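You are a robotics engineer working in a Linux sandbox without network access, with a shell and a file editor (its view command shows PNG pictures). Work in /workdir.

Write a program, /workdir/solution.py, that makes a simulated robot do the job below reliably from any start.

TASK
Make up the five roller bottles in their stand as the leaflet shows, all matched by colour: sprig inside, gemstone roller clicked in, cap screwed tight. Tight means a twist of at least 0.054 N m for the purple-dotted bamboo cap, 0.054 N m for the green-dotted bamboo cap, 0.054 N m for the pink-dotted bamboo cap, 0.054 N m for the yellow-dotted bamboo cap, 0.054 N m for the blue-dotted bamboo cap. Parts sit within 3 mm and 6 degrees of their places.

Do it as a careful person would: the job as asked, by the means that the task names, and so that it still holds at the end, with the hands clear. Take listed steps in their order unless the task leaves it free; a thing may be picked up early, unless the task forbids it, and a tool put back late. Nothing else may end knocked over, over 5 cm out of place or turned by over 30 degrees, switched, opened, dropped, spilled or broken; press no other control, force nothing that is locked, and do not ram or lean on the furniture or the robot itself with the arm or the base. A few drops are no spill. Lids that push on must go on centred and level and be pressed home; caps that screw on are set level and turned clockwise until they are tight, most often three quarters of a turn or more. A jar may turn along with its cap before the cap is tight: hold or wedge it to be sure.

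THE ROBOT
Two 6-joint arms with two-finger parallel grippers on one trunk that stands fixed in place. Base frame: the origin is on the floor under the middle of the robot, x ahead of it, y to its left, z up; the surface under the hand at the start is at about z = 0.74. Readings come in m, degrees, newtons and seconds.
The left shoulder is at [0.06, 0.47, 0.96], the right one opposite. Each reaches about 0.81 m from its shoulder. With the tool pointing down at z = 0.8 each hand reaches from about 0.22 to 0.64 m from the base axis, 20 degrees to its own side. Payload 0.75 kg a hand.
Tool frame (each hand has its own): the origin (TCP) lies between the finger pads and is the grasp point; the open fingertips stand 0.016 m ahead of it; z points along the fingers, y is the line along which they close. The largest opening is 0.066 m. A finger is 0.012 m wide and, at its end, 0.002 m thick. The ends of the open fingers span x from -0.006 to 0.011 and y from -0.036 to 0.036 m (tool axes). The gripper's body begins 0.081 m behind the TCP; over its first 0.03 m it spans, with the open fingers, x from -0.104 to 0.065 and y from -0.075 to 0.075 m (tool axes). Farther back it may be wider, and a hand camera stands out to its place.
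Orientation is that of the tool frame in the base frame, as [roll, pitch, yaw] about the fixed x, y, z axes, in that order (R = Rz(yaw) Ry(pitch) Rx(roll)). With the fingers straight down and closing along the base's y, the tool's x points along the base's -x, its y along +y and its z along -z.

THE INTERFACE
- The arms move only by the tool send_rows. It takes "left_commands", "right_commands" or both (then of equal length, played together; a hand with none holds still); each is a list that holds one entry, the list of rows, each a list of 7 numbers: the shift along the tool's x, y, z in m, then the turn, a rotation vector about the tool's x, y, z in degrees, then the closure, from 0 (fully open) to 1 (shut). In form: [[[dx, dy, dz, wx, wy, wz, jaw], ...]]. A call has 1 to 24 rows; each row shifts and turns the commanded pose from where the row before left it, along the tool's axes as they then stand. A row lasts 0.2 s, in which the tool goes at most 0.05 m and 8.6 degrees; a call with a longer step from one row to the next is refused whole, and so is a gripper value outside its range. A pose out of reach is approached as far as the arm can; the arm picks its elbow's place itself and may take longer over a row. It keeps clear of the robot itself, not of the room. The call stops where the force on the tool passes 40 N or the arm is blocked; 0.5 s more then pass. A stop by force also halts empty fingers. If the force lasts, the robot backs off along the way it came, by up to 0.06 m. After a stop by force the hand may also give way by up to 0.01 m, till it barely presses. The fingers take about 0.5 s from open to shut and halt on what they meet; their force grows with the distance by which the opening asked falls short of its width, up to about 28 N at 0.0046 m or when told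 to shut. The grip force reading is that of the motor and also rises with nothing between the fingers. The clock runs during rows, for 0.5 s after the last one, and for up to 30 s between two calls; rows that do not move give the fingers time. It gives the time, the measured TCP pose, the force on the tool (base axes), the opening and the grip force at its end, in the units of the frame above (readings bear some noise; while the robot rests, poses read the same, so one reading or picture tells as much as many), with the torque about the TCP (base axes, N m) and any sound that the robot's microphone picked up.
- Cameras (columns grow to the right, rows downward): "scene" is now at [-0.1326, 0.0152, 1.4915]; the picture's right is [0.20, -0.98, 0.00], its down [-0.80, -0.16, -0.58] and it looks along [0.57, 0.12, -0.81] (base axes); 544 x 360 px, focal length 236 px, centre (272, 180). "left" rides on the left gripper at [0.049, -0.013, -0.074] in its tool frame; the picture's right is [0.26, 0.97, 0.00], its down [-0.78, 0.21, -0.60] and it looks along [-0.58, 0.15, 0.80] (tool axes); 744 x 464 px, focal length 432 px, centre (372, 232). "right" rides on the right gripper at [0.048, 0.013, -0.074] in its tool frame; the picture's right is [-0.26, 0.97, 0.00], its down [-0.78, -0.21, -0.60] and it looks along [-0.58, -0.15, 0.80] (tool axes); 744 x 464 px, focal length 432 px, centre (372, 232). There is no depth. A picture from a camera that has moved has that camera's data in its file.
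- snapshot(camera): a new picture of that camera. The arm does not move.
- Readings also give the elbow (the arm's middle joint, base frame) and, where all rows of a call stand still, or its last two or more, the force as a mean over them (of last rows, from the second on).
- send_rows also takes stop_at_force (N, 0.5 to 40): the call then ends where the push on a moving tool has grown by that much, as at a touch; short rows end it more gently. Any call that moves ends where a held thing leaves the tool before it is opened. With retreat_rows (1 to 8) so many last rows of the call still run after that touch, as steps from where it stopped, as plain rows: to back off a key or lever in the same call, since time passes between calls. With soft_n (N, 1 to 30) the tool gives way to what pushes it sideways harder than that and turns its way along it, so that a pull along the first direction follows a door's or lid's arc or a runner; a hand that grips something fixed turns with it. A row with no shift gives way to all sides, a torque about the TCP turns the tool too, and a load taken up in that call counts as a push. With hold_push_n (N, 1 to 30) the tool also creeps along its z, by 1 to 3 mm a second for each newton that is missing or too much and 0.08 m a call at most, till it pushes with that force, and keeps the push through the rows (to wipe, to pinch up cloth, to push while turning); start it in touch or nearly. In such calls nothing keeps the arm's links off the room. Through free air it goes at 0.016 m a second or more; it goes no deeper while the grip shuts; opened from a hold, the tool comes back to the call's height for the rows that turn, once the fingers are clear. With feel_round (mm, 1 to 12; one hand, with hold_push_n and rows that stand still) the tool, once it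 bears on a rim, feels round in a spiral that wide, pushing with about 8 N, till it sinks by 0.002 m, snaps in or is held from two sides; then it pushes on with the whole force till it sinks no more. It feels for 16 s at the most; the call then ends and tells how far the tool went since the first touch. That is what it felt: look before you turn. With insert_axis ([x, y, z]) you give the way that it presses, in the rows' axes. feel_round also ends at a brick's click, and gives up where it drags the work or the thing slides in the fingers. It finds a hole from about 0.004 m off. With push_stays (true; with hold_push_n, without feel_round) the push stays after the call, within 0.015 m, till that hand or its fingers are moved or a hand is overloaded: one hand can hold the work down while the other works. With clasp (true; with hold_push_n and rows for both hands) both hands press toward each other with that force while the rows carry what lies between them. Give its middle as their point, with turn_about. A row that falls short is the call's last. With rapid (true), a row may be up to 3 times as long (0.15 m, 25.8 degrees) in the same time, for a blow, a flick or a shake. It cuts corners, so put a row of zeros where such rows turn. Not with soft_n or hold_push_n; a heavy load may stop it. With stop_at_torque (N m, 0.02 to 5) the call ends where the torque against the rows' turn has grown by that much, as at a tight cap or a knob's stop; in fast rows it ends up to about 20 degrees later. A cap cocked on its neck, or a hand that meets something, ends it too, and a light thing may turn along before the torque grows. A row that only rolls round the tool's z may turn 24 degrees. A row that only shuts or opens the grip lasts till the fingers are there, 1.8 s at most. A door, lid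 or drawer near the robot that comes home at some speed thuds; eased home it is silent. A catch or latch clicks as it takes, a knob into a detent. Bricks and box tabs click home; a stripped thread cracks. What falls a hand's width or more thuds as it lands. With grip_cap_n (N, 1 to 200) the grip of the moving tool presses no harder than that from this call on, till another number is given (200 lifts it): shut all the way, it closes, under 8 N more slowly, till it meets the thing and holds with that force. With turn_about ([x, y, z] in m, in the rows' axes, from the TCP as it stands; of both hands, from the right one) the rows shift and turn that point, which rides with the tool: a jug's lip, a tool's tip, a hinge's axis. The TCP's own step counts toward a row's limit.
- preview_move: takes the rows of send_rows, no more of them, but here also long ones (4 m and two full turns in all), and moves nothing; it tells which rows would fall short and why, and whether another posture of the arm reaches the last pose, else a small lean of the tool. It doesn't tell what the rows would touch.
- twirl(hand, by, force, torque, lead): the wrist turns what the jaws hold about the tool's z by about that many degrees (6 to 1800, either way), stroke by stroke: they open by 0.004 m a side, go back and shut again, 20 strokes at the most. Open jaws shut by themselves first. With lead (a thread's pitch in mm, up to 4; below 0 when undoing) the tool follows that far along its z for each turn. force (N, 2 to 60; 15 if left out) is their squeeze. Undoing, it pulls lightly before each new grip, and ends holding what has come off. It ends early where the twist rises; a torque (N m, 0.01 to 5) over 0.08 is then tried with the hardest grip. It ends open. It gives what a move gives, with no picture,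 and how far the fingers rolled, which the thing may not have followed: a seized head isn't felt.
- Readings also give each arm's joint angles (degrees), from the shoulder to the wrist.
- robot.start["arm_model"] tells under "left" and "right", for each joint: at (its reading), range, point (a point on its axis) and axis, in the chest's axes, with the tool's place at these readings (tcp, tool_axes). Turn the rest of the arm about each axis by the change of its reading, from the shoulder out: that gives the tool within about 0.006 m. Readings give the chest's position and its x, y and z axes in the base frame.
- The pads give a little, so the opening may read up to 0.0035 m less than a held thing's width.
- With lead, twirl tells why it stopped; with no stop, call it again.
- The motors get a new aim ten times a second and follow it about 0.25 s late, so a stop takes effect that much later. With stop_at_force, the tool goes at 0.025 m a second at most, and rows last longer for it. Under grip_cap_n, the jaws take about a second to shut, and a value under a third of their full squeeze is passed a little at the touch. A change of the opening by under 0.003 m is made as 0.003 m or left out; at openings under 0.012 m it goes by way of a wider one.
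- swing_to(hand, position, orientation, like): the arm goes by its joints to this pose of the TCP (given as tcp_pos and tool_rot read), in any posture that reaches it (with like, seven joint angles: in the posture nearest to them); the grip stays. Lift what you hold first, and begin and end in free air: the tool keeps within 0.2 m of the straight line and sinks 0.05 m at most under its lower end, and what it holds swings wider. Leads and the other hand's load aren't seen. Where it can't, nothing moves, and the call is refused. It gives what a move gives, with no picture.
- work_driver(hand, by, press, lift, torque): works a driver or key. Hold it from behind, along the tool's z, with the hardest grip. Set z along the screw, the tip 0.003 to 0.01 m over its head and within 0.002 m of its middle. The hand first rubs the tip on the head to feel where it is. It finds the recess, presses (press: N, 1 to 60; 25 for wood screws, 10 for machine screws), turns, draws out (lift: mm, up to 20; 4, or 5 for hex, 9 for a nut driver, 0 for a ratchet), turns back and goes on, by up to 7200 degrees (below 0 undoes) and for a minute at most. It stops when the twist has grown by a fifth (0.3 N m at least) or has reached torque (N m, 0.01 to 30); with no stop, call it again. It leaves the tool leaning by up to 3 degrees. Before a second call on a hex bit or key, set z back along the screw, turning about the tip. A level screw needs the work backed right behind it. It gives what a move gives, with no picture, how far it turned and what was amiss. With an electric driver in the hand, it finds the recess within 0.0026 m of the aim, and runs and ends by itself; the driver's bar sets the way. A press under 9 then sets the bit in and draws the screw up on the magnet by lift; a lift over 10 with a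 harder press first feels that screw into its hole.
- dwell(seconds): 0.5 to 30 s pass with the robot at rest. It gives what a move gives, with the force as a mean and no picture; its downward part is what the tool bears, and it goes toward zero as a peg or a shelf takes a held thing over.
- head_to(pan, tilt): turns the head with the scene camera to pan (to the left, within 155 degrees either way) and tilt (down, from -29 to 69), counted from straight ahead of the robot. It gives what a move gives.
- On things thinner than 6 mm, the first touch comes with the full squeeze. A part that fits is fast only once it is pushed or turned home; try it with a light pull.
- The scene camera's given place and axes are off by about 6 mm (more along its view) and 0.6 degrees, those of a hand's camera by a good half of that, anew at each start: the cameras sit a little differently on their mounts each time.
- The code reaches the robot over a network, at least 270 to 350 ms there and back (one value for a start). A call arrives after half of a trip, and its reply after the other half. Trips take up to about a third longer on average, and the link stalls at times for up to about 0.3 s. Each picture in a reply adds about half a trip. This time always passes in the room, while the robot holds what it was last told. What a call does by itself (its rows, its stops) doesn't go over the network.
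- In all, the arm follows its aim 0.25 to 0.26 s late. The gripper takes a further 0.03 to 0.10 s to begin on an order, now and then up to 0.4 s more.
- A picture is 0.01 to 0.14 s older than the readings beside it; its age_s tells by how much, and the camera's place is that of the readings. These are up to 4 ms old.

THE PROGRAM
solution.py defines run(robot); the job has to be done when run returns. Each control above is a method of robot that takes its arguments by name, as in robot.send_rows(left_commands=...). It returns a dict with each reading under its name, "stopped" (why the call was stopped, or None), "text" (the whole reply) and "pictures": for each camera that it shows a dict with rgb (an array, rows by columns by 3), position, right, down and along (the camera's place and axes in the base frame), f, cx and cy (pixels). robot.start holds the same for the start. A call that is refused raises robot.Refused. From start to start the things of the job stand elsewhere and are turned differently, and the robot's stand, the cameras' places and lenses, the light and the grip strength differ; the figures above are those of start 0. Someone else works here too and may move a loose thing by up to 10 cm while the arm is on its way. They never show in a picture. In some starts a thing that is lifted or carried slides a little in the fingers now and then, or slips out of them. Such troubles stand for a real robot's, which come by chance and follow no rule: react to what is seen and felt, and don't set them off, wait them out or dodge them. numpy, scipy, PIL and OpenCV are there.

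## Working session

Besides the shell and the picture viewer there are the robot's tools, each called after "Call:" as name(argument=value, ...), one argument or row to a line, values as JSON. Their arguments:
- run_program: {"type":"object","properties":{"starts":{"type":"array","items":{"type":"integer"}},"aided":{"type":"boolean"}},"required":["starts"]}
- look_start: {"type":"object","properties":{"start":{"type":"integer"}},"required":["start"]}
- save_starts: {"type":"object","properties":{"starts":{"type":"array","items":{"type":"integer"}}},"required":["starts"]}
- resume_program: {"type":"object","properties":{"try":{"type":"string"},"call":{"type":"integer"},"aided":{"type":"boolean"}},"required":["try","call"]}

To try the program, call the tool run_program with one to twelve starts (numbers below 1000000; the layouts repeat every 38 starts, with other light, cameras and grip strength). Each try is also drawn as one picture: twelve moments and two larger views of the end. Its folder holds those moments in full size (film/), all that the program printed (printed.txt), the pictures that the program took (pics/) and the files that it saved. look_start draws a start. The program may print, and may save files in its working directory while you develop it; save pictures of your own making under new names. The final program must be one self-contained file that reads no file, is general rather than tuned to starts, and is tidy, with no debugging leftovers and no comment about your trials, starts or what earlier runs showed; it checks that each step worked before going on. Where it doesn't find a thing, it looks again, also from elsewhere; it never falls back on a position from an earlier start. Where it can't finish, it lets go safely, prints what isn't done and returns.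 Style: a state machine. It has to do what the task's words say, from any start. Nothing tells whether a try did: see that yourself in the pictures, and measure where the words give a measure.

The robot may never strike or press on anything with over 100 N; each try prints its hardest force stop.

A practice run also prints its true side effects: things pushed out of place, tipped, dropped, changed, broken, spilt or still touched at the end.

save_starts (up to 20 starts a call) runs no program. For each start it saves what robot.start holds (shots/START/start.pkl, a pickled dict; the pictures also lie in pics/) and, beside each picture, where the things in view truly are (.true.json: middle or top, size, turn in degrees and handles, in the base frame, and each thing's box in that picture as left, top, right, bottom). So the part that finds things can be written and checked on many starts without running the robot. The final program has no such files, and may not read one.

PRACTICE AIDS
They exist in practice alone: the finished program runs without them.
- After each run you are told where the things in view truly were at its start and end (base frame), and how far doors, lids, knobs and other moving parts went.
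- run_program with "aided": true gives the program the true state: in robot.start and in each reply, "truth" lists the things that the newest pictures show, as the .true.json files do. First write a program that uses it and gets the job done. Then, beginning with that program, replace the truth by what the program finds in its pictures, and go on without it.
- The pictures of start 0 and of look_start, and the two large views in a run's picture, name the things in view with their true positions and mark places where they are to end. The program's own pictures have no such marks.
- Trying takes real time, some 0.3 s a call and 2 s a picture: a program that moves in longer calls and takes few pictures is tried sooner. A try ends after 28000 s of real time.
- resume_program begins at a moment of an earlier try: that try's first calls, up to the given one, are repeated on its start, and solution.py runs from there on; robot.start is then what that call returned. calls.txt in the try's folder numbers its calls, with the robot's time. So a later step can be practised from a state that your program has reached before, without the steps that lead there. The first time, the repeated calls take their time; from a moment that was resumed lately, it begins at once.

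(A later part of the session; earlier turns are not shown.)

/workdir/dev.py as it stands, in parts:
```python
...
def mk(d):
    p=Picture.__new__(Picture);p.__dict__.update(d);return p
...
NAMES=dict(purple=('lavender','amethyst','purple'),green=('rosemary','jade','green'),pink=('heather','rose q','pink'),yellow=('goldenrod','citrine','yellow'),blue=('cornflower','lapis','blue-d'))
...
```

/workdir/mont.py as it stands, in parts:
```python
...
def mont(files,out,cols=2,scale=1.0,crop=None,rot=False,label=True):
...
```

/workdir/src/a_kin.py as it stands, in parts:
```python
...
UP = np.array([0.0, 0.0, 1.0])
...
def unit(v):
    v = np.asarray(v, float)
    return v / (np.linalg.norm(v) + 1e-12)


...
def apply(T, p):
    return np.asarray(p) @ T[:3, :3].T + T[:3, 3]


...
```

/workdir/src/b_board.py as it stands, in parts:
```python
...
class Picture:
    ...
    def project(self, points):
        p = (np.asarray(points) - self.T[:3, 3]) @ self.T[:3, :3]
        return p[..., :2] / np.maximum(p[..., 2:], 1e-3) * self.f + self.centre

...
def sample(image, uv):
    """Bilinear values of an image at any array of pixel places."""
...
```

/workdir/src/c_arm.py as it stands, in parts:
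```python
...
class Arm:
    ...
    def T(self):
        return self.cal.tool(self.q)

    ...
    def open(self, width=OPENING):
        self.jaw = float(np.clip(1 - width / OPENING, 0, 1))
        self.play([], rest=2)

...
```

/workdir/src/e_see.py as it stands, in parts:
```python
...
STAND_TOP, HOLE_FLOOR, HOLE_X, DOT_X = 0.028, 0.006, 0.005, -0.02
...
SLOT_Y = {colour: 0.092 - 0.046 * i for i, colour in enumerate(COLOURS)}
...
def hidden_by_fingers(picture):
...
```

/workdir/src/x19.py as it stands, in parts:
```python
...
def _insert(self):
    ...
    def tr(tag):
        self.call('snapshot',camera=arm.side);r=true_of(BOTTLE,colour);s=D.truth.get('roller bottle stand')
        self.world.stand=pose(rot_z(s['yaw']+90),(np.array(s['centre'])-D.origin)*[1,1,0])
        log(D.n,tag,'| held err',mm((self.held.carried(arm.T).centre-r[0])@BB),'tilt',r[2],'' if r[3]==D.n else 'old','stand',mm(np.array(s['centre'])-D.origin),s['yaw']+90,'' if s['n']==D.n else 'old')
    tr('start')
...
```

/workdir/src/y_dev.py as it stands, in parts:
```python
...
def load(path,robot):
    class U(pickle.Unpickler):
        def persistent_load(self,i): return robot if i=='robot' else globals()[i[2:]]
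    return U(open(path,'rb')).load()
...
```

```bash
cd /workdir; for n in 1 5 3; do echo start $n; grep -h "RES\|plan\|TROUBLE\|bottom\|reach" runs/030_start$n/log.txt | sed 's/^[0-9]* RES th //;s/held err//;s/stand//' | cut -c1-110 | awk '{printf "%s%s", $0, (NR%2?"   ##  ":"\n")}'; echo; done
```

```text
start 1
  plan ('1.0', 'l45/0+53 q3=76 q5=77', 'open 33.0', 'l45/0-69 q3=62 q5=26', '[45.1 -91.7 50.0]', True)   ##  0 off (0, 0) ok 0 q3 62 |  [0.1 0.3 -0.2] tilt 1   [40.0 -1.0 14.0] 0.0 
5 off (0, 0) ok 1 q3 53 |  [-0.1 0.6 -0.2] tilt 7   [40.0 -1.0 14.0] 0.0    ##  10 off (0, 0) ok 1 q3 42 |  [0.2 1.0 0.6] tilt 12   [40.0 0.0 14.0] 0.0 
0 off (1.8, 0) ok 1 q3 65 |  [-0.2 0.4 -0.4] tilt 1   [39.0 1.0 14.0] 0.0    ##  5 off (1.8, 0) ok 1 q3 53 |  [0.1 0.6 0.4] tilt 7   [39.0 2.0 14.0] 0.0 
10 off (1.8, 0) ok 1 q3 42 |  [0.6 0.0 0.8] tilt 12   [38.0 2.0 14.0] -1.0    ##  0 off (0, 1.8) ok 1 q3 67 |  [-0.7 0.8 0.8] tilt 0   [38.0 3.0 14.0] -1.0 
5 off (0, 1.8) ok 1 q3 57 |  [-0.8 0.5 0.2] tilt 6   [37.0 5.0 14.0] -1.0    ##  10 off (0, 1.8) ok 1 q3 48 |  [-0.0 0.0 0.4] tilt 11   [37.0 6.0 14.0] -1.0 
0 off (-1.8, 0) ok 1 q3 68 |  [-0.8 0.4 0.4] tilt 1   [36.0 6.0 14.0] -1.0    ##  5 off (-1.8, 0) ok 1 q3 60 |  [-0.8 0.4 -0.0] tilt 6   [36.0 7.0 14.0] -2.0 
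10 off (-1.8, 0) ok 1 q3 48 |  [0.2 0.6 0.3] tilt 12   [35.0 9.0 14.0] -2.0    ##  0 off (0, -1.8) ok 1 q3 71 |  [-0.5 0.5 0.0] tilt 1   [35.0 10.0 14.0] -2.0 
5 off (0, -1.8) ok 1 q3 61 |  [-0.6 0.5 0.2] tilt 7   [33.0 11.0 14.0] -3.0    ##  10 off (0, -1.8) ok 1 q3 53 |  [-0.1 0.2 0.5] tilt 12   [32.0 12.0 14.0] -3.0 
291 bottom |  [-0.3 0.3 0.3] tilt 1   [31.0 13.0 14.0] -3.0    ##    plan ('0.0', 'l25/0-167 q3=79 q5=80', 'open 33.0', 'l25/0-55 q3=61 q5=47', '[33.8 -32.3 50.0]', True)
0 off (0, 0) ok 1 q3 60 |  [0.9 1.2 0.1] tilt 1   [31.0 13.0 14.0] -3.0    ##  5 off (0, 0) ok 1 q3 49 |  [0.8 0.8 -0.7] tilt 5   [31.0 13.0 14.0] -3.0 
10 off (0, 0) ok 1 q3 32 |  [1.1 0.2 -0.2] tilt 10   [31.0 14.0 14.0] -4.0    ##  0 off (1.8, 0) ok 0 q3 64 |  [-0.3 1.0 -0.6] tilt 4   [26.0 20.0 14.0] -4.0 
5 off (1.8, 0) ok 0 q3 53 |  [0.1 0.5 -0.5] tilt 3   [26.0 20.0 14.0] -4.0    ##  10 off (1.8, 0) ok 1 q3 37 |  [0.9 0.6 -1.0] tilt 9   [26.0 20.0 14.0] -4.0 
0 off (0, 1.8) ok 1 q3 68 |  [0.4 0.8 -0.8] tilt 4   [26.0 20.0 14.0] -4.0    ##  5 off (0, 1.8) ok 1 q3 54 |  [0.4 1.2 -0.5] tilt 4   [26.0 21.0 14.0] -4.0 
10 off (0, 1.8) ok 1 q3 41 |  [0.8 0.6 -0.5] tilt 9   [26.0 21.0 14.0] -4.0    ##  0 off (-1.8, 0) ok 1 q3 69 |  [-0.0 0.9 -0.2] tilt 3   [26.0 22.0 14.0] -4.0 
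5 off (-1.8, 0) ok 1 q3 55 |  [0.2 0.4 -0.3] tilt 4   [25.0 22.0 14.0] -4.0    ##  10 off (-1.8, 0) ok 1 q3 43 |  [0.8 0.7 -0.9] tilt 8   [25.0 23.0 14.0] -4.0 
0 off (0, -1.8) ok 0 q3 70 |  [0.1 1.4 -0.3] tilt 4   [25.0 23.0 14.0] -4.0    ##  5 off (0, -1.8) ok 1 q3 56 |  [0.2 1.5 -0.6] tilt 4   [25.0 23.0 14.0] -4.0 
10 off (0, -1.8) ok 1 q3 40 |  [0.2 1.1 -0.5] tilt 10   [25.0 23.0 14.0] -4.0    ##  514 bottom |  [0.2 0.9 -0.5] tilt 2   [25.0 23.0 14.0] -4.0 
  plan ('0.0', 'l25/0-34 q3=85 q5=35', 'open 33.0', 'l25/0-52 q3=78 q5=39', '[30.4 22.5 50.0]', True)   ##  0 off (0, 0) ok 1 q3 77 |  [0.9 0.7 1.0] tilt 1   [25.0 23.0 14.0] -4.0 
5 off (0, 0) ok 1 q3 70 |  [0.5 0.6 0.0] tilt 5   [25.0 23.0 14.0] -4.0    ##  10 off (0, 0) ok 1 q3 61 |  [0.7 0.7 0.2] tilt 9   [24.0 24.0 14.0] -4.0 
0 off (1.8, 0) ok 1 q3 80 |  [0.7 1.1 -0.0] tilt 1   [24.0 24.0 14.0] -4.0    ##  5 off (1.8, 0) ok 1 q3 70 |  [1.3 1.0 -0.0] tilt 6   [23.0 25.0 14.0] -4.0 
10 off (1.8, 0) ok 1 q3 63 |  [0.6 0.6 -0.1] tilt 11   [23.0 25.0 14.0] -4.0    ##  0 off (0, 1.8) ok 1 q3 81 |  [0.4 1.5 0.0] tilt 0   [22.0 25.0 14.0] -4.0 
5 off (0, 1.8) ok 1 q3 72 |  [1.0 0.7 0.1] tilt 6   [22.0 26.0 14.0] -4.0    ##  10 off (0, 1.8) ok 1 q3 63 |  [0.3 0.8 0.0] tilt 11   [22.0 26.0 14.0] -4.0 
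0 off (-1.8, 0) ok 1 q3 82 |  [0.5 1.5 -0.2] tilt 1   [22.0 27.0 14.0] -3.0    ##  5 off (-1.8, 0) ok 1 q3 74 |  [0.2 0.6 -0.5] tilt 5   [21.0 28.0 14.0] -3.0 
10 off (-1.8, 0) ok 1 q3 63 |  [0.2 0.6 0.3] tilt 11   [20.0 30.0 14.0] -3.0    ##  0 off (0, -1.8) ok 1 q3 83 |  [0.2 0.7 0.4] tilt 1   [20.0 30.0 14.0] -3.0 
5 off (0, -1.8) ok 1 q3 73 |  [1.0 1.3 0.2] tilt 6   [20.0 30.0 14.0] -3.0    ##  10 off (0, -1.8) ok 1 q3 65 |  [0.2 1.1 -0.8] tilt 11   [19.0 31.0 14.0] -3.0 
729 bottom |  [0.8 0.7 -0.0] tilt 1   [19.0 31.0 14.0] -3.0    ##  
start 5
  plan ('1.1', 'l45/0+12 q3=85 q5=32', 'open 33.0', 'l45/0-37 q3=60 q5=22', '[45.3 -91.6 50.0]', True)   ##  0 off (0, 0) ok 1 q3 61 |  [1.0 -0.6 -0.2] tilt 1   [40.0 0.0 14.0] 0.0 
5 off (0, 0) ok 1 q3 52 |  [1.6 0.4 0.3] tilt 5   [39.0 1.0 14.0] 0.0    ##  10 off (0, 0) ok 1 q3 38 |  [0.9 -0.7 -0.3] tilt 10   [39.0 1.0 14.0] 0.0 
0 off (1.8, 0) ok 1 q3 62 |  [1.3 0.2 -0.3] tilt 1   [40.0 1.0 14.0] 0.0    ##  5 off (1.8, 0) ok 0 q3 44 |  [4.0 0.7 -0.6] tilt 15   [40.0 0.0 14.0] 0.0 
10 off (1.8, 0) ok 1 q3 36 |  [5.2 0.5 -2.0] tilt 22   [40.0 0.0 14.0] 0.0    ##  0 off (0, 1.8) ok 0 q3 64 |  [5.3 1.7 -0.9] tilt 11   [40.0 0.0 14.0] 0.0 
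5 off (0, 1.8) ok 0 q3 51 |  [5.6 1.3 -1.8] tilt 20   [40.0 0.0 14.0] 0.0    ##  10 off (0, 1.8) ok 1 q3 38 |  [6.2 0.6 -1.9] tilt 28   [40.0 0.0 14.0] 0.0 
0 off (-1.8, 0) ok 0 q3 64 |  [6.3 1.7 -2.1] tilt 17   [40.0 0.0 14.0] 0.0    ##  5 off (-1.8, 0) ok 1 q3 53 |  [6.6 1.2 -3.1] tilt 26   [40.0 0.0 14.0] 0.0 
10 off (-1.8, 0) ok 1 q3 41 |  [7.1 1.3 -3.5] tilt 33   [40.0 0.0 14.0] 0.0    ##  0 off (0, -1.8) ok 0 q3 62 |  [7.9 1.8 -1.9] tilt 22   [40.0 0.0 14.0] 0.0 
5 off (0, -1.8) ok 1 q3 51 |  [7.2 1.9 -3.5] tilt 30   [41.0 0.0 14.0] 0.0    ##  10 off (0, -1.8) ok 1 q3 36 |  [7.1 1.2 -3.3] tilt 36   [41.0 0.0 14.0] 0.0 
253 bottom |  [8.2 2.0 -2.3] tilt 23   [41.0 0.0 14.0] 0.0    ##    plan ('0.4', 'l35/0+86 q3=61 q5=89', 'open 33.0', 'l35/0-46 q3=63 q5=29', '[45.8 -45.9 50.0]', True)
0 off (0, 0) ok 1 q3 63 |  [1.4 -0.2 0.2] tilt 1   [40.0 0.0 14.0] 0.0    ##  5 off (0, 0) ok 1 q3 54 |  [0.9 -0.7 -0.3] tilt 5   [40.0 0.0 14.0] 0.0 
10 off (0, 0) ok 1 q3 41 |  [1.3 -0.5 0.4] tilt 10   [39.0 1.0 14.0] 0.0    ##  0 off (1.8, 0) ok 0 q3 67 |  [0.6 -0.4 -0.2] tilt 2   [39.0 1.0 14.0] 0.0 
5 off (1.8, 0) ok 1 q3 54 |  [1.3 -0.0 0.4] tilt 5   [38.0 1.0 14.0] 0.0    ##  10 off (1.8, 0) ok 1 q3 41 |  [1.2 -0.1 -0.1] tilt 11   [38.0 2.0 14.0] -1.0 
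0 off (0, 1.8) ok 1 q3 68 |  [0.9 -0.2 -0.1] tilt 2   [38.0 2.0 14.0] -1.0    ##  5 off (0, 1.8) ok 1 q3 57 |  [1.0 0.3 0.5] tilt 5   [37.0 2.0 14.0] -1.0 
10 off (0, 1.8) ok 1 q3 45 |  [1.8 -0.0 1.1] tilt 10   [36.0 4.0 14.0] -1.0    ##  0 off (-1.8, 0) ok 1 q3 69 |  [0.9 -0.8 -0.2] tilt 1   [35.0 5.0 14.0] -2.0 
5 off (-1.8, 0) ok 1 q3 60 |  [1.5 -0.1 0.5] tilt 5   [34.0 5.0 14.0] -2.0    ##  10 off (-1.8, 0) ok 1 q3 48 |  [2.3 -0.0 1.3] tilt 11   [31.0 8.0 14.0] -2.0 
0 off (0, -1.8) ok 1 q3 72 |  [1.0 -0.2 -0.0] tilt 1   [30.0 9.0 14.0] -3.0    ##  5 off (0, -1.8) ok 1 q3 62 |  [1.2 -0.2 -0.1] tilt 6   [29.0 9.0 14.0] -3.0 
10 off (0, -1.8) ok 1 q3 51 |  [1.2 -0.1 0.3] tilt 11   [28.0 10.0 14.0] -3.0    ##  509 bottom |  [1.3 -0.1 -0.1] tilt 1   [27.0 10.0 14.0] -4.0 
  plan ('0.0', 'l25/0-28 q3=68 q5=38', 'open 33.0', 'l25/0-43 q3=69 q5=38', '[32.5 9.7 50.0]', True)   ##  0 off (0, 0) ok 1 q3 69 |  [0.7 0.0 -0.3] tilt 1   [27.0 10.0 14.0] -4.0 
5 off (0, 0) ok 1 q3 61 |  [0.2 -0.2 0.3] tilt 5   [27.0 10.0 14.0] -4.0    ##  10 off (0, 0) ok 1 q3 48 |  [0.6 -0.1 0.3] tilt 10   [27.0 10.0 14.0] -4.0 
0 off (1.8, 0) ok 0 q3 71 |  [0.8 -0.1 -0.1] tilt 1   [26.0 11.0 14.0] -4.0    ##  5 off (1.8, 0) ok 1 q3 60 |  [0.7 -0.2 0.2] tilt 5   [26.0 11.0 14.0] -4.0 
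10 off (1.8, 0) ok 1 q3 50 |  [0.0 0.0 -0.3] tilt 10   [26.0 11.0 14.0] -4.0    ##  0 off (0, 1.8) ok 1 q3 72 |  [0.5 -0.1 -0.1] tilt 1   [26.0 11.0 14.0] -4.0 
5 off (0, 1.8) ok 1 q3 61 |  [0.6 -0.2 0.3] tilt 7   [26.0 11.0 14.0] -4.0    ##  10 off (0, 1.8) ok 1 q3 49 |  [1.5 -0.1 -0.6] tilt 12   [25.0 12.0 14.0] -4.0 
0 off (-1.8, 0) ok 1 q3 74 |  [0.3 -0.4 -0.5] tilt 0   [20.0 14.0 14.0] -2.0    ##  5 off (-1.8, 0) ok 1 q3 64 |  [0.5 -0.2 0.2] tilt 7   [19.0 15.0 14.0] -2.0 
10 off (-1.8, 0) ok 1 q3 56 |  [1.3 -0.3 -0.1] tilt 11   [17.0 17.0 14.0] -1.0    ##  0 off (0, -1.8) ok 1 q3 76 |  [1.0 -0.8 -0.2] tilt 0   [17.0 18.0 14.0] -1.0 
5 off (0, -1.8) ok 1 q3 66 |  [1.2 -0.6 0.2] tilt 7   [16.0 18.0 14.0] -1.0    ##  10 off (0, -1.8) ok 1 q3 55 |  [1.7 -0.1 0.7] tilt 13   [15.0 19.0 14.0] -1.0 
702 bottom |  [0.8 0.3 -0.2] tilt 1   [12.0 20.0 14.0] 0.0    ##  
start 3
  plan ('3.8', 'l25/0-31 q3=62 q5=43', 'open 33.0', 'l25/0-51 q3=58 q5=45', '[-20.0 35.0 44.0]', False)   ##    plan ('0.0', 'r25/0+48 q3=76 q5=36', 'open 33.0', 'r25/0+34 q3=87 q5=32', '[45.2 -91.7 50.0]', True)
0 off (0, 0) ok 1 q3 86 |  [0.5 -0.4 0.1] tilt 1   [40.0 0.0 14.0] 0.0    ##  5 off (0, 0) ok 1 q3 81 |  [0.6 -0.1 0.2] tilt 5   [40.0 0.0 14.0] 0.0 
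10 off (0, 0) ok 1 q3 72 |  [-0.0 -0.0 0.2] tilt 10   [39.0 -1.0 14.0] 0.0    ##  0 off (1.8, 0) ok 0 q3 90 |  [0.3 -0.3 0.0] tilt 2   [39.0 -1.0 14.0] 0.0 
5 off (1.8, 0) ok 1 q3 80 |  [0.4 -0.3 0.2] tilt 5   [39.0 -1.0 14.0] -1.0    ##  10 off (1.8, 0) ok 1 q3 73 |  [0.3 -0.7 0.4] tilt 10   [39.0 -1.0 14.0] -1.0 
0 off (0, 1.8) ok 1 q3 90 |  [1.0 -0.2 0.7] tilt 1   [37.0 -1.0 14.0] -1.0    ##  5 off (0, 1.8) ok 1 q3 82 |  [0.5 0.1 0.2] tilt 6   [36.0 -2.0 14.0] -2.0 
10 off (0, 1.8) ok 1 q3 75 |  [0.6 -0.6 -0.2] tilt 11   [35.0 -2.0 14.0] -3.0    ##  0 off (-1.8, 0) ok 1 q3 92 |  [0.7 -0.3 -0.3] tilt 0   [34.0 -2.0 14.0] -3.0 
5 off (-1.8, 0) ok 1 q3 84 |  [0.6 0.0 -0.1] tilt 6   [32.0 -3.0 14.0] -3.0    ##  10 off (-1.8, 0) ok 1 q3 77 |  [1.1 -0.4 -0.2] tilt 11   [32.0 -4.0 14.0] -4.0 
0 off (0, -1.8) ok 1 q3 93 |  [0.6 -0.7 0.6] tilt 0   [31.0 -4.0 14.0] -4.0    ##  5 off (0, -1.8) ok 1 q3 86 |  [0.3 -0.7 0.5] tilt 5   [31.0 -4.0 14.0] -4.0 
10 off (0, -1.8) ok 1 q3 78 |  [0.5 -0.2 0.4] tilt 11   [30.0 -5.0 14.0] -4.0    ##  302 bottom |  [0.9 -0.3 -0.0] tilt 0   [30.0 -5.0 14.0] -4.0 
  plan ('1.1', 'r45/0+56 q3=56 q5=22', 'open 33.0', 'r45/0-33 q3=63 q5=70', '[32.1 -51.1 50.0]', True)   ##  0 off (0, 0) ok 0 q3 64 |  [0.6 -0.8 0.3] tilt 1   [30.0 -5.0 14.0] -4.0 
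5 off (0, 0) ok 1 q3 56 |  [-0.1 -1.1 -0.2] tilt 4   [30.0 -5.0 14.0] -4.0    ##  10 off (0, 0) ok 1 q3 43 |  [-0.2 -1.5 -0.1] tilt 11   [30.0 -6.0 14.0] -4.0 
0 off (1.8, 0) ok 0 q3 66 |  [0.4 -1.1 -0.3] tilt 3   [30.0 -6.0 14.0] -4.0    ##  5 off (1.8, 0) ok 1 q3 54 |  [0.7 -1.1 0.9] tilt 5   [30.0 -6.0 14.0] -4.0 
10 off (1.8, 0) ok 1 q3 45 |  [-0.2 -1.3 -0.1] tilt 10   [30.0 -6.0 14.0] -5.0    ##  0 off (0, 1.8) ok 1 q3 66 |  [-0.2 -1.5 0.2] tilt 2   [30.0 -6.0 14.0] -5.0 
5 off (0, 1.8) ok 0 q3 55 |  [0.2 -1.2 -0.6] tilt 4   [28.0 -8.0 14.0] -5.0    ##  10 off (0, 1.8) ok 1 q3 46 |  [0.4 -1.2 0.4] tilt 10   [28.0 -8.0 14.0] -5.0 
0 off (-1.8, 0) ok 0 q3 68 |  [0.6 -0.9 0.2] tilt 1   [28.0 -8.0 14.0] -5.0    ##  5 off (-1.8, 0) ok 0 q3 58 |  [0.5 -1.2 0.4] tilt 5   [28.0 -8.0 14.0] -5.0 
10 off (-1.8, 0) ok 1 q3 47 |  [0.5 -1.3 0.1] tilt 11   [28.0 -8.0 14.0] -5.0    ##  0 off (0, -1.8) ok 1 q3 67 |  [0.3 -1.2 0.5] tilt 2   [27.0 -9.0 14.0] -5.0 
5 off (0, -1.8) ok 1 q3 58 |  [0.3 -2.2 0.2] tilt 5   [27.0 -9.0 14.0] -5.0    ##  10 off (0, -1.8) ok 1 q3 49 |  [0.0 -1.4 -0.0] tilt 10   [27.0 -10.0 14.0] -6.0 
527 bottom |  [0.3 -1.3 0.2] tilt 2   [27.0 -9.0 14.0] -6.0    ##    plan ('1.0', 'l45/0-58 q3=68 q5=28', 'open 33.0', 'l45/0-50 q3=56 q5=22', '[32.1 -9.7 50.0]', True)
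0 off (0, 0) ok 1 q3 56 |  [0.3 0.6 -0.2] tilt 1   [27.0 -9.0 14.0] -6.0    ##  5 off (0, 0) ok 1 q3 46 |  [-0.1 0.8 0.2] tilt 5   [27.0 -9.0 14.0] -6.0 
10 off (0, 0) ok 1 q3 30 |  [0.1 0.5 0.3] tilt 10   [27.0 -9.0 14.0] -6.0    ##  0 off (1.8, 0) ok 1 q3 61 |  [0.2 0.4 0.0] tilt 1   [25.0 -7.0 14.0] -5.0 
5 off (1.8, 0) ok 1 q3 47 |  [0.1 0.3 -0.3] tilt 6   [24.0 -6.0 14.0] -5.0    ##  10 off (1.8, 0) ok 1 q3 33 |  [0.3 0.1 -0.1] tilt 11   [25.0 -6.0 14.0] -5.0 
0 off (0, 1.8) ok 1 q3 61 |  [0.4 -0.1 -0.5] tilt 1   [24.0 -5.0 14.0] -5.0    ##  5 off (0, 1.8) ok 1 q3 50 |  [0.4 0.7 1.1] tilt 5   [24.0 -5.0 14.0] -5.0 
10 off (0, 1.8) ok 1 q3 35 |  [0.2 0.2 0.1] tilt 11   [23.0 -4.0 14.0] -5.0    ##  0 off (-1.8, 0) ok 1 q3 65 |  [0.9 0.9 -0.4] tilt 1   [20.0 1.0 14.0] -4.0 
5 off (-1.8, 0) ok 1 q3 53 |  [0.1 0.4 -0.2] tilt 6   [18.0 3.0 14.0] -4.0    ##  10 off (-1.8, 0) ok 1 q3 44 |  [0.2 0.1 0.0] tilt 10   [18.0 3.0 14.0] -4.0 
0 off (0, -1.8) ok 1 q3 65 |  [0.0 0.1 -0.6] tilt 1   [17.0 4.0 14.0] -4.0    ##  5 off (0, -1.8) ok 0 q3 55 |  [0.4 1.1 -0.4] tilt 6   [17.0 3.0 14.0] -4.0 
10 off (0, -1.8) ok 1 q3 42 |  [0.3 0.6 0.1] tilt 12   [17.0 3.0 14.0] -4.0    ##  743 bottom |  [0.3 0.9 -0.2] tilt 1   [15.0 5.0 14.0] -3.0 
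```

```bash
cd /workdir; grep -n "sprig\|lowered\|TEXT\|held\|TROUBLE" runs/027_start5/log.txt | grep -v "LOCATE\|PLAN\|PICK" | sed -n '/INSERT.*sprig/,/INSERT.*roller/p' | head -70 | cut -c1-170; sed -n '/^697 INSERT/,/^720 LOC/p' runs/027_start1/log.txt; ls runs/027_start1/pics | sed -n 95,125p | tr '\n' ' '; cat mont.py
```

```text
314:1102 INSERT yellow sprig t=1452
315:1106   held m 0.66 foot moved [-1.5 1.5 1.5] turn 3.9  err [0.6 -0.6 1.8] tilt 1 prior  err [0.6 -0.6 0.4] tilt 1
318:1118   lowered [0.0 0.0] z 59.7 [0.7 -2.8] [ 0.3 -1.4  0.9]
319:1122 VERIFY yellow sprig t=1481
323:1128   seen pink sprig [-73.2 208.8 31.0] [ 0.  0. 10.] m 0.67  err [1.8 0.8 -0.0] tilt 0
327:1133   seen pink sprig [-74.4 210.0 31.0] [ 0.  0. 10.] m 0.79  err [0.6 2.0 -0.0] tilt 0
328:1133   seen pink sprig [-74.4 208.4 31.0] [ 0.  0. 10.] m 0.73  err [0.6 0.4 -0.0] tilt 0
330:1139 INSERT pink sprig t=1502
331:1143   held m 0.68 foot moved [-3.1 2.9 4.2] turn 9.9  err [1.5 -1.1 3.8] tilt 1 prior  err [0.8 -0.3 0.1] tilt 1
334:1146   lowered [0.0 0.0] z 96.9 [1.2 -2.9] [ 3.2 -2.7  2.7]
335:1163   lowered [1.1 0.0] z 60.0 [2.9 -0.5] [ 1.8 -1.1  2.5]
336:1167 VERIFY pink sprig t=1565
340:1173   seen blue sprig [-74.2 172.6 31.0] [ 0.  0. 10.] m 0.69  err [0.8 0.6 -0.0] tilt 0
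344:1178   seen blue sprig [-74.0 171.4 31.0] [ 0.  0. 10.] m 0.79  err [1.0 -0.6 -0.0] tilt 0
345:1178   seen blue sprig [-74.8 172.0 31.0] [ 0.  0. 10.] m 0.74  err [0.2 -0.0 -0.0] tilt 0
347:1184 INSERT blue sprig t=1587
348:1187   held m 0.64 foot moved [-1.6 1.8 4.6] turn 5.7  err [-0.9 -0.3 5.2] tilt 0 prior  err [-1.3 0.3 0.7] tilt 0
351:1196   lowered [0.0 0.0] z 97.8 [0.3 -2.1] [ 2.6 -0.6  5. ]
352:1208   lowered [1.1 0.0] z 59.4 [0.1 -3.6] [ 0.8 -2.   2.1]
353:1212 VERIFY blue sprig t=1646
357:1220   seen green sprig [-71.0 132.6 31.0] [ 0.  0. 10.] m 0.58  err [4.0 -3.4 -0.0] tilt 0
358:1223   seen green sprig [-74.2 136.6 31.0] [ 0.  0. 10.] m 0.66  err [0.8 0.6 -0.0] tilt 0
362:1227   seen green sprig [-74.4 139.1 31.0] [ 0.  0. 10.] m 0.72  err [0.6 3.1 -0.0] tilt 0
363:1227   seen green sprig [-74.4 136.8 31.0] [ 0.  0. 10.] m 0.66  err [0.6 0.8 -0.0] tilt 0
365:1233 INSERT green sprig t=1677
366:1237   held m 0.68 foot moved [-2.8 2.5 3.2] turn 8.3  err [1.5 -0.8 3.5] tilt 2 prior  err [0.9 -0.5 0.7] tilt 2
369:1250   lowered [0.0 0.0] z 58.4 [-1.0 0.2] [-2.8  1.8  0.2]
370:1254 VERIFY green sprig t=1711
386:1285   held m 0.67 foot moved [-0.7 -0.1 -0.1] turn -1.9  err [-0.4 0.7 0.1] tilt 0 prior  err [0.0 0.7 0.1] tilt 0
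389:1291   lowered [0.0 0.0] z 87.8 [-0.0 0.8] [-2.6 -2.3  4.4]
395:1296  TEXT heard: snap
410:1324   held m 0.56 foot moved [-0.4 0.1 1.4] turn 4.7  err [0.1 0.1 0.4] tilt 94 prior  err [0.4 0.1 -0.0] tilt 94
420:1349   held m 0.67 foot moved [-0.0 -0.6 0.1] turn -0.4  err [0.3 0.8 -0.2] tilt 1 prior  err [0.3 1.4 -0.3] tilt 1
423:1357   lowered [0.0 0.0] z 87.2 [0.4 -1.6] [-1.6  2.4  2.4]
428:1361  TEXT heard: snap
443:1389   held m 0.76 foot moved [-1.6 0.3 -0.4] turn -1.6  err [-0.1 0.5 0.3] tilt 0 prior  err [1.2 0.4 0.7] tilt 0
446:1396   lowered [0.0 0.0] z 87.7 [0.3 -2.7] [-0.6 -1.   5.1]
451:1400  TEXT heard: snap
466:1425   held m 0.78 foot moved [0.3 -0.5 -0.5] turn -1.1  err [-0.1 0.4 -0.6] tilt 93 prior  err [-0.4 0.9 -0.3] tilt 93
476:1455   held m 0.73 foot moved [-2.0 -0.1 -0.3] turn -1.9  err [-0.1 -0.2 0.9] tilt 2 prior  err [1.5 0.1 1.2] tilt 2
479:1464   lowered [0.0 0.0] z 94.4 [2.8 -0.4] [-0.7  0.7  4.5]
480:1468   lowered [1.1 0.0] z 94.9 [3.3 -1.0] [-2.2  1.8  2.2]
481:1471   lowered [0.6 1.0] z 95.1 [4.6 0.0] [ 1.3 -0.8  5.7]
482:1476   lowered [-0.5 1.0] z 94.9 [1.7 0.8] [ 0.6 -0.3  2. ]
483:1481   lowered [-1.1 0.0] z 92.9 [-0.5 -1.0] [ 0.6 -0.5  0.7]
484:1492   lowered [-0.6 -1.0] z 94.6 [3.2 -4.0] [ 1.3 -0.6  5.7]
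485:1500   lowered [0.6 -1.0] z 88.5 [1.6 -3.3] [-1.9  2.4  4.9]
490:1504  TEXT heard: snap
510:1539   held m 0.66 foot moved [0.2 -0.0 0.7] turn -1.8  err [-0.3 0.1 -0.8] tilt 90 prior  err [-0.5 0.1 -1.1] tilt 90
520:1565   held m 0.77 foot moved [-0.4 -0.6 -0.1] turn -0.8  err [-0.3 1.0 0.0] tilt 0 prior  err [-0.0 1.4 0.1] tilt 0
523:1579   lowered [0.0 0.0] z 86.7 [-0.8 1.2] [-1.   0.1  2.8]
547:1723  TROUBLE the cap isn't tight | w 66.0 [-48.0 -1.7 122.7] [ 56.7  38.2  72.4 -22.2  55.5  56.4]
565:1850  TROUBLE the cap isn't tight | w 65.8 [-46.4 -2.7 121.2] [ 56.7  38.7  71.9 -22.4  55.6  57.2]
583:1975  TROUBLE the cap isn't tight | w 66.0 [-47.0 -1.2 120.5] [ 56.6  38.5  72.2 -22.1  55.5  56.7]
601:2104  TROUBLE the cap isn't tight | w 66.0 [-44.9 -3.2 120.1] [ 56.6  39.2  71.1 -22.3  56.1  56.9]
620:2251  TROUBLE the cap isn't tight | w 66.0 [-45.3 1.7 122.0] [ 56.4  38.1  72.7 -22.6  55.4  57. ]
638:2379  TROUBLE the cap isn't tight | w 66.0 [-45.6 1.0 120.2] [ 56.4  38.4  72.4 -22.4  55.6  56.8]
656:2509  TROUBLE the cap isn't tight | w 66.0 [-43.8 2.2 122.3] [ 56.1  37.9  73.1 -22.4  54.7  56.6]
677:2662  TROUBLE the cap isn't tight | w 65.8 [-45.3 4.3 122.8] [ 56.2  37.6  73.5 -22.5  55.1  56.8]
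688:2683   held m 0.86 foot moved [-1.4 -0.2 -0.1] turn -2.6  err [70.8 44.2 127.4] tilt 90 (old) prior  err [71.6 44.2 127.6] tilt 90 (old)
691:2698   lowered [0.0 0.0] z 86.9 [0.8 0.8] [-2.3 -1.6  5.1]
714:2832  TROUBLE the cap isn't tight | w 65.8 [-39.2 -93.6 135.6] [ 65.8  59.3  49.5 -60.1  94.  -10.6]
732:2962  TROUBLE the cap isn't tight | w 66.0 [-40.1 -97.1 130.5] [ 65.8  59.4  50.8 -60.3  93.9  -9.5]
753:3107  TROUBLE the cap isn't tight | w 65.8 [-39.9 -95.2 131.1] [ 65.8  59.6  49.9 -60.   93.9 -10.1]
778:3202   held m 0.81 foot moved [-0.1 -0.0 0.7] turn -2.0  err [-0.6 0.2 0.1] tilt 90 prior  err [-0.5 0.2 -0.1] tilt 90
788:3233   held m 0.87 foot moved [-0.5 -0.4 0.0] turn -1.1  err [0.0 0.7 0.0] tilt 1 prior  err [0.3 1.2 0.0] tilt 1
791:3245   lowered [0.0 0.0] z 86.8 [3.0 -1.6] [-2.   1.1  7.2]
817:3397  TROUBLE the cap isn't tight | w 65.8 [-36.8 47.2 123.8] [ 52.5  31.8  83.7 -23.2  49.6  55.2]
836:3546  TROUBLE the cap isn't tight | w 66.0 [-34.2 48.0 122.3] [ 52.1  32.1  83.5 -22.8  49.4  54.5]
855:3685  TROUBLE the cap isn't tight | w 66.0 [-31.7 52.4 121.8] [ 51.7  31.7  84.4 -23.2  48.6  55.4]
697 INSERT purple sprig t=825
701   held m 0.73 foot moved [-4.2 4.4 4.5] turn 12.2  err [0.7 -0.5 4.2] tilt 3 prior  err [0.4 -0.1 0.3] tilt 3
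  bottle now [0.0 0.0 0.0] m 0.00  err [1.3 0.9 -0.0] tilt 0
  stand now [-0.2 -0.5 0.0] 1
713   lowered [0.0 0.0] z 57.6 [-1.5 1.8] [-2.4  3.   2. ]
715  TEXT heard: thud
717 VERIFY purple sprig t=865
720   stand [37.9 2.1] -0.7 2 ('[38.0 2.0 14.0]', -1.0)
720   seen purple bottle [44.3 94.1 50.0] [ 0.  0. 10.] m 0.61  err [1.3 0.1 -0.0] tilt 0
720 LOCATE blue sprig t=868
1162_right.json 1162_right.png 1174_right.json 1174_right.png 1191_right.json 1191_right.png 1197_right.json 1197_right.png 1200_right.json 1200_right.png 1205_right.json 1205_right.png 1209_right.json 1209_right.png 1212_right.json 1212_right.png 1216_right.json 1216_right.png 1218_right.json 1218_right.png 1220_right.json 1220_right.png 1222_right.json 1222_right.png 1224_right.json 1224_right.png 1227_right.json 1227_right.png 1230_right.json 1230_right.png 1232_right.json import sys,cv2,numpy as np,glob
def mont(files,out,cols=2,scale=1.0,crop=None,rot=False,label=True):
    ims=[]
    for f in files:
        i=cv2.imread(f) if isinstance(f,str) else f
        if crop: i=i[crop[1]:crop[3],crop[0]:crop[2]]
        if rot: i=i[::-1,::-1]
        i=cv2.resize(i,None,fx=scale,fy=scale,interpolation=cv2.INTER_CUBIC if scale>=1 else cv2.INTER_AREA)
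        if label and isinstance(f,str): cv2.putText(i,f.split('/')[-1][:-4],(3,14),0,0.5,(0,255,255),1)
        ims.append(i)
    h=max(i.shape[0] for i in ims);w=max(i.shape[1] for i in ims)
    ims=[cv2.copyMakeBorder(i,0,h-i.shape[0],0,w-i.shape[1],0) for i in ims]
    while len(ims)%cols: ims.append(np.zeros_like(ims[0]))
    cv2.imwrite(out,np.vstack([np.hstack(ims[k:k+cols]) for k in range(0,len(ims),cols)]))
if __name__=='__main__':
    # mont.py run cols scale crop ids...
    run=sorted(glob.glob(f'runs/{sys.argv[1]}*'))[-1];cols=int(sys.argv[2]);sc=float(sys.argv[3])
    crop=None if sys.argv[4]=='-' else [int(x) for x in sys.argv[4].split(',')]
    fs=[]
    for a in sys.argv[5:]:
        fs+=sorted(glob.glob(f'{run}/pics/{a}*.png')) or sorted(glob.glob(f'{run}/{a}*.png'))
    mont(fs,'v/m.png',cols,sc,crop)
```

```bash
cd /workdir; grep -n "thud" runs/027_start*/log.txt | head -20; cat runs/027_start5/printed.txt | head -5; cat > t33.py <<'EOF'
from dev import *
def metas(run):
    M=pickle.load(open(f'/workdir/runs/{run}/meta.pkl','rb'));out=[]
    for m in M:
        p=mk(m);f=glob.glob(f"/workdir/runs/{run}/pics/{m['n']:03d}_{m['side']}.png")
        p.file=f[0] if f else None;out.append(p)
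    return out
def loadp(p):
    p.rgb=cv2.imread(p.file)[:,:,::-1].copy();p.hidden=hidden_by_fingers(p);return p
def crop(p,c,half=0.055,size=240):
    """upright view about point c"""
    d=unit(c-p.T[:3,3]);r=unit(np.cross(d,UP));dn=np.cross(d,r)
    a,b=np.meshgrid(np.linspace(-half,half,size)*0.6,np.linspace(-half,half,size*5//3))
    return sample(p.rgb,p.project(c+a[...,None]*r+b[...,None]*dn))[:,:,::-1].copy()
if __name__=='__main__':
  ims=[]
  for run in ('027_start1','027_start5'):
    for p in metas(run):
        if p.thing and p.thing[0]=='sprig' and p.state=='VERIFY':
            loadp(p);im=crop(p,apply(p.stand,[HOLE_X,SLOT_Y[p.thing[1]],0.055]));cv2.putText(im,'%d %s'%(p.n,p.thing[1]),(3,14),0,.5,(0,255,255));ims.append(im)
            print(run,p.n,p.thing[1],[(k,(np.array(t['centre'])-p.origin)*1000,t['tilt']) for k,t in p.truth.items() if 'sprig' in k and k.startswith(NAMES[p.thing[1]])])
  mont(ims,'v/a.png',5)
EOF
python t33.py
```

```text
runs/027_start1/log.txt:209:715  TEXT heard: thud
insert (yellow bottle): it doesn't go in
insert (green bottle): it doesn't go in
screw (pink cap): the cap isn't tight
screw (pink cap): the cap isn't tight
screw (pink cap): the cap isn't tight[ WARN:0@0.356] global loadsave.cpp:275 findDecoder imread_(''): can't open/read file: check file path/integrity
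Traceback (most recent call last):
  File "/workdir/t33.py", line 20, in <module>
    loadp(p);im=crop(p,apply(p.stand,[HOLE_X,SLOT_Y[p.thing[1]],0.055]));cv2.putText(im,'%d %s'%(p.n,p.thing[1]),(3,14),0,.5,(0,255,255));ims.append(im)
    ~~~~~^^^
  File "/workdir/t33.py", line 9, in loadp
    p.rgb=cv2.imread(p.file)[:,:,::-1].copy();p.hidden=hidden_by_fingers(p);return p
          ~~~~~~~~~~~~~~~~~~^^^^^^^^^^
TypeError: 'NoneType' object is not subscriptable
```

```bash
cd /workdir; ls runs/027_start1/pics | sort -n | grep png | head -12 | tr '\n' ' '; ls runs/027_start1/pics | sort -n | grep png | tail -3;ls runs/027_start1/pics | grep -c png; grep -c snapshot runs/027_start1/calls.txt; python -c "
import pickle
M=pickle.load(open('runs/027_start1/meta.pkl','rb'));print([(m['n'],m['i']) for m in M[:8]],[(m['n'],m['i']) for m in M[-3:]])"
```

```text
000_left.png 000_right.png 000_scene.png 004_scene.png 007_left.png 010_left.png 012_left.png 015_left.png 017_left.png 021_left.png 025_left.png 028_left.png 4513_right.png
4520_right.png
4536_right.png
441
438
[(7, 2), (9, 3), (11, 4), (13, 5), (15, 6), (18, 7), (21, 8), (23, 9)] [(4175, 412), (4297, 425), (4423, 438)]
```

```bash
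cd /workdir && ls && ls src runs | head -100 && wc -l src/*.py && cat b.sh
```

```text
b.sh
cal.pkl
deck.pkl
dev.py
kin0.py
mock.py
mont.py
pics
plot.py
runs
shots
solution.py
src
start0
stats_.py
t1.py
t10.py
t11.py
t12.py
t13.py
t14.py
t15.py
t16.py
t17.py
t2.py
t20.py
t21.py
t22.py
t23.py
t24.py
t25.py
t26.py
t27.py
t28.py
t29.py
t3.py
t30.py
t31.py
t32.py
t33.py
t4.py
t5.py
t6.py
t7.py
t8.py
t9.py
two.sh
v
runs:
002_start1
004_start0
005_start0
005_start10
005_start2
005_start33
006_start0
006_start10
006_start33
007_start1
008_start1
009_start1
010_start1
011_start1
012_start1
013_start1
014_start1
015_start1
016_start1
017_start1
018_start1
019_start1
020_start1
021_start1
022_start1
023_start1
024_start0
024_start1
024_start10
024_start11
024_start2
024_start3
024_start4
024_start5
024_start6
024_start7
024_start8
024_start9
025_start1
026_start1
027_start1
027_start5
028_start1
029_start0
029_start1
029_start5
030_start1
030_start3
030_start5

src:
a_kin.py
b_board.py
c_arm.py
d_shape.py
e_see.py
f_plan.py
g_move.py
h_job.py
x1.py
x10.py
x11.py
x12.py
x13.py
x14.py
x15.py
x16.py
x17.py
x18.py
x19.py
x2.py
x3.py
x4.py
x5.py
x6.py
x7.py
x8.py
x9.py
x_rig.py
y_dev.py
    94 src/a_kin.py
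   234 src/b_board.py
   231 src/c_arm.py
    32 src/d_shape.py
   429 src/e_see.py
   325 src/f_plan.py
   155 src/g_move.py
   390 src/h_job.py
    48 src/x1.py
    24 src/x10.py
    11 src/x11.py
    28 src/x12.py
    18 src/x13.py
    26 src/x14.py
    26 src/x15.py
    16 src/x16.py
    29 src/x17.py
    26 src/x18.py
    44 src/x19.py
    67 src/x2.py
    46 src/x3.py
    36 src/x4.py
    20 src/x5.py
    24 src/x6.py
    21 src/x7.py
    16 src/x8.py
    23 src/x9.py
   110 src/x_rig.py
    83 src/y_dev.py
  2632 total
#!/bin/bash
# dev build: b.sh [checkpoint]
cd /workdir; cat src/[a-h]_*.py src/y_dev.py > solution.py; if [ -n "$1" ]; then echo "RESUME='$1'" >> solution.py; else echo "RESUME=None" >> solution.py; fi
[ -n "$2" ] && cat $2 >> solution.py
python -m pyflakes solution.py 2>/dev/null | grep -v "redefinition\|unused" ; python -c "compile(open('solution.py').read(),'s','exec')"
```

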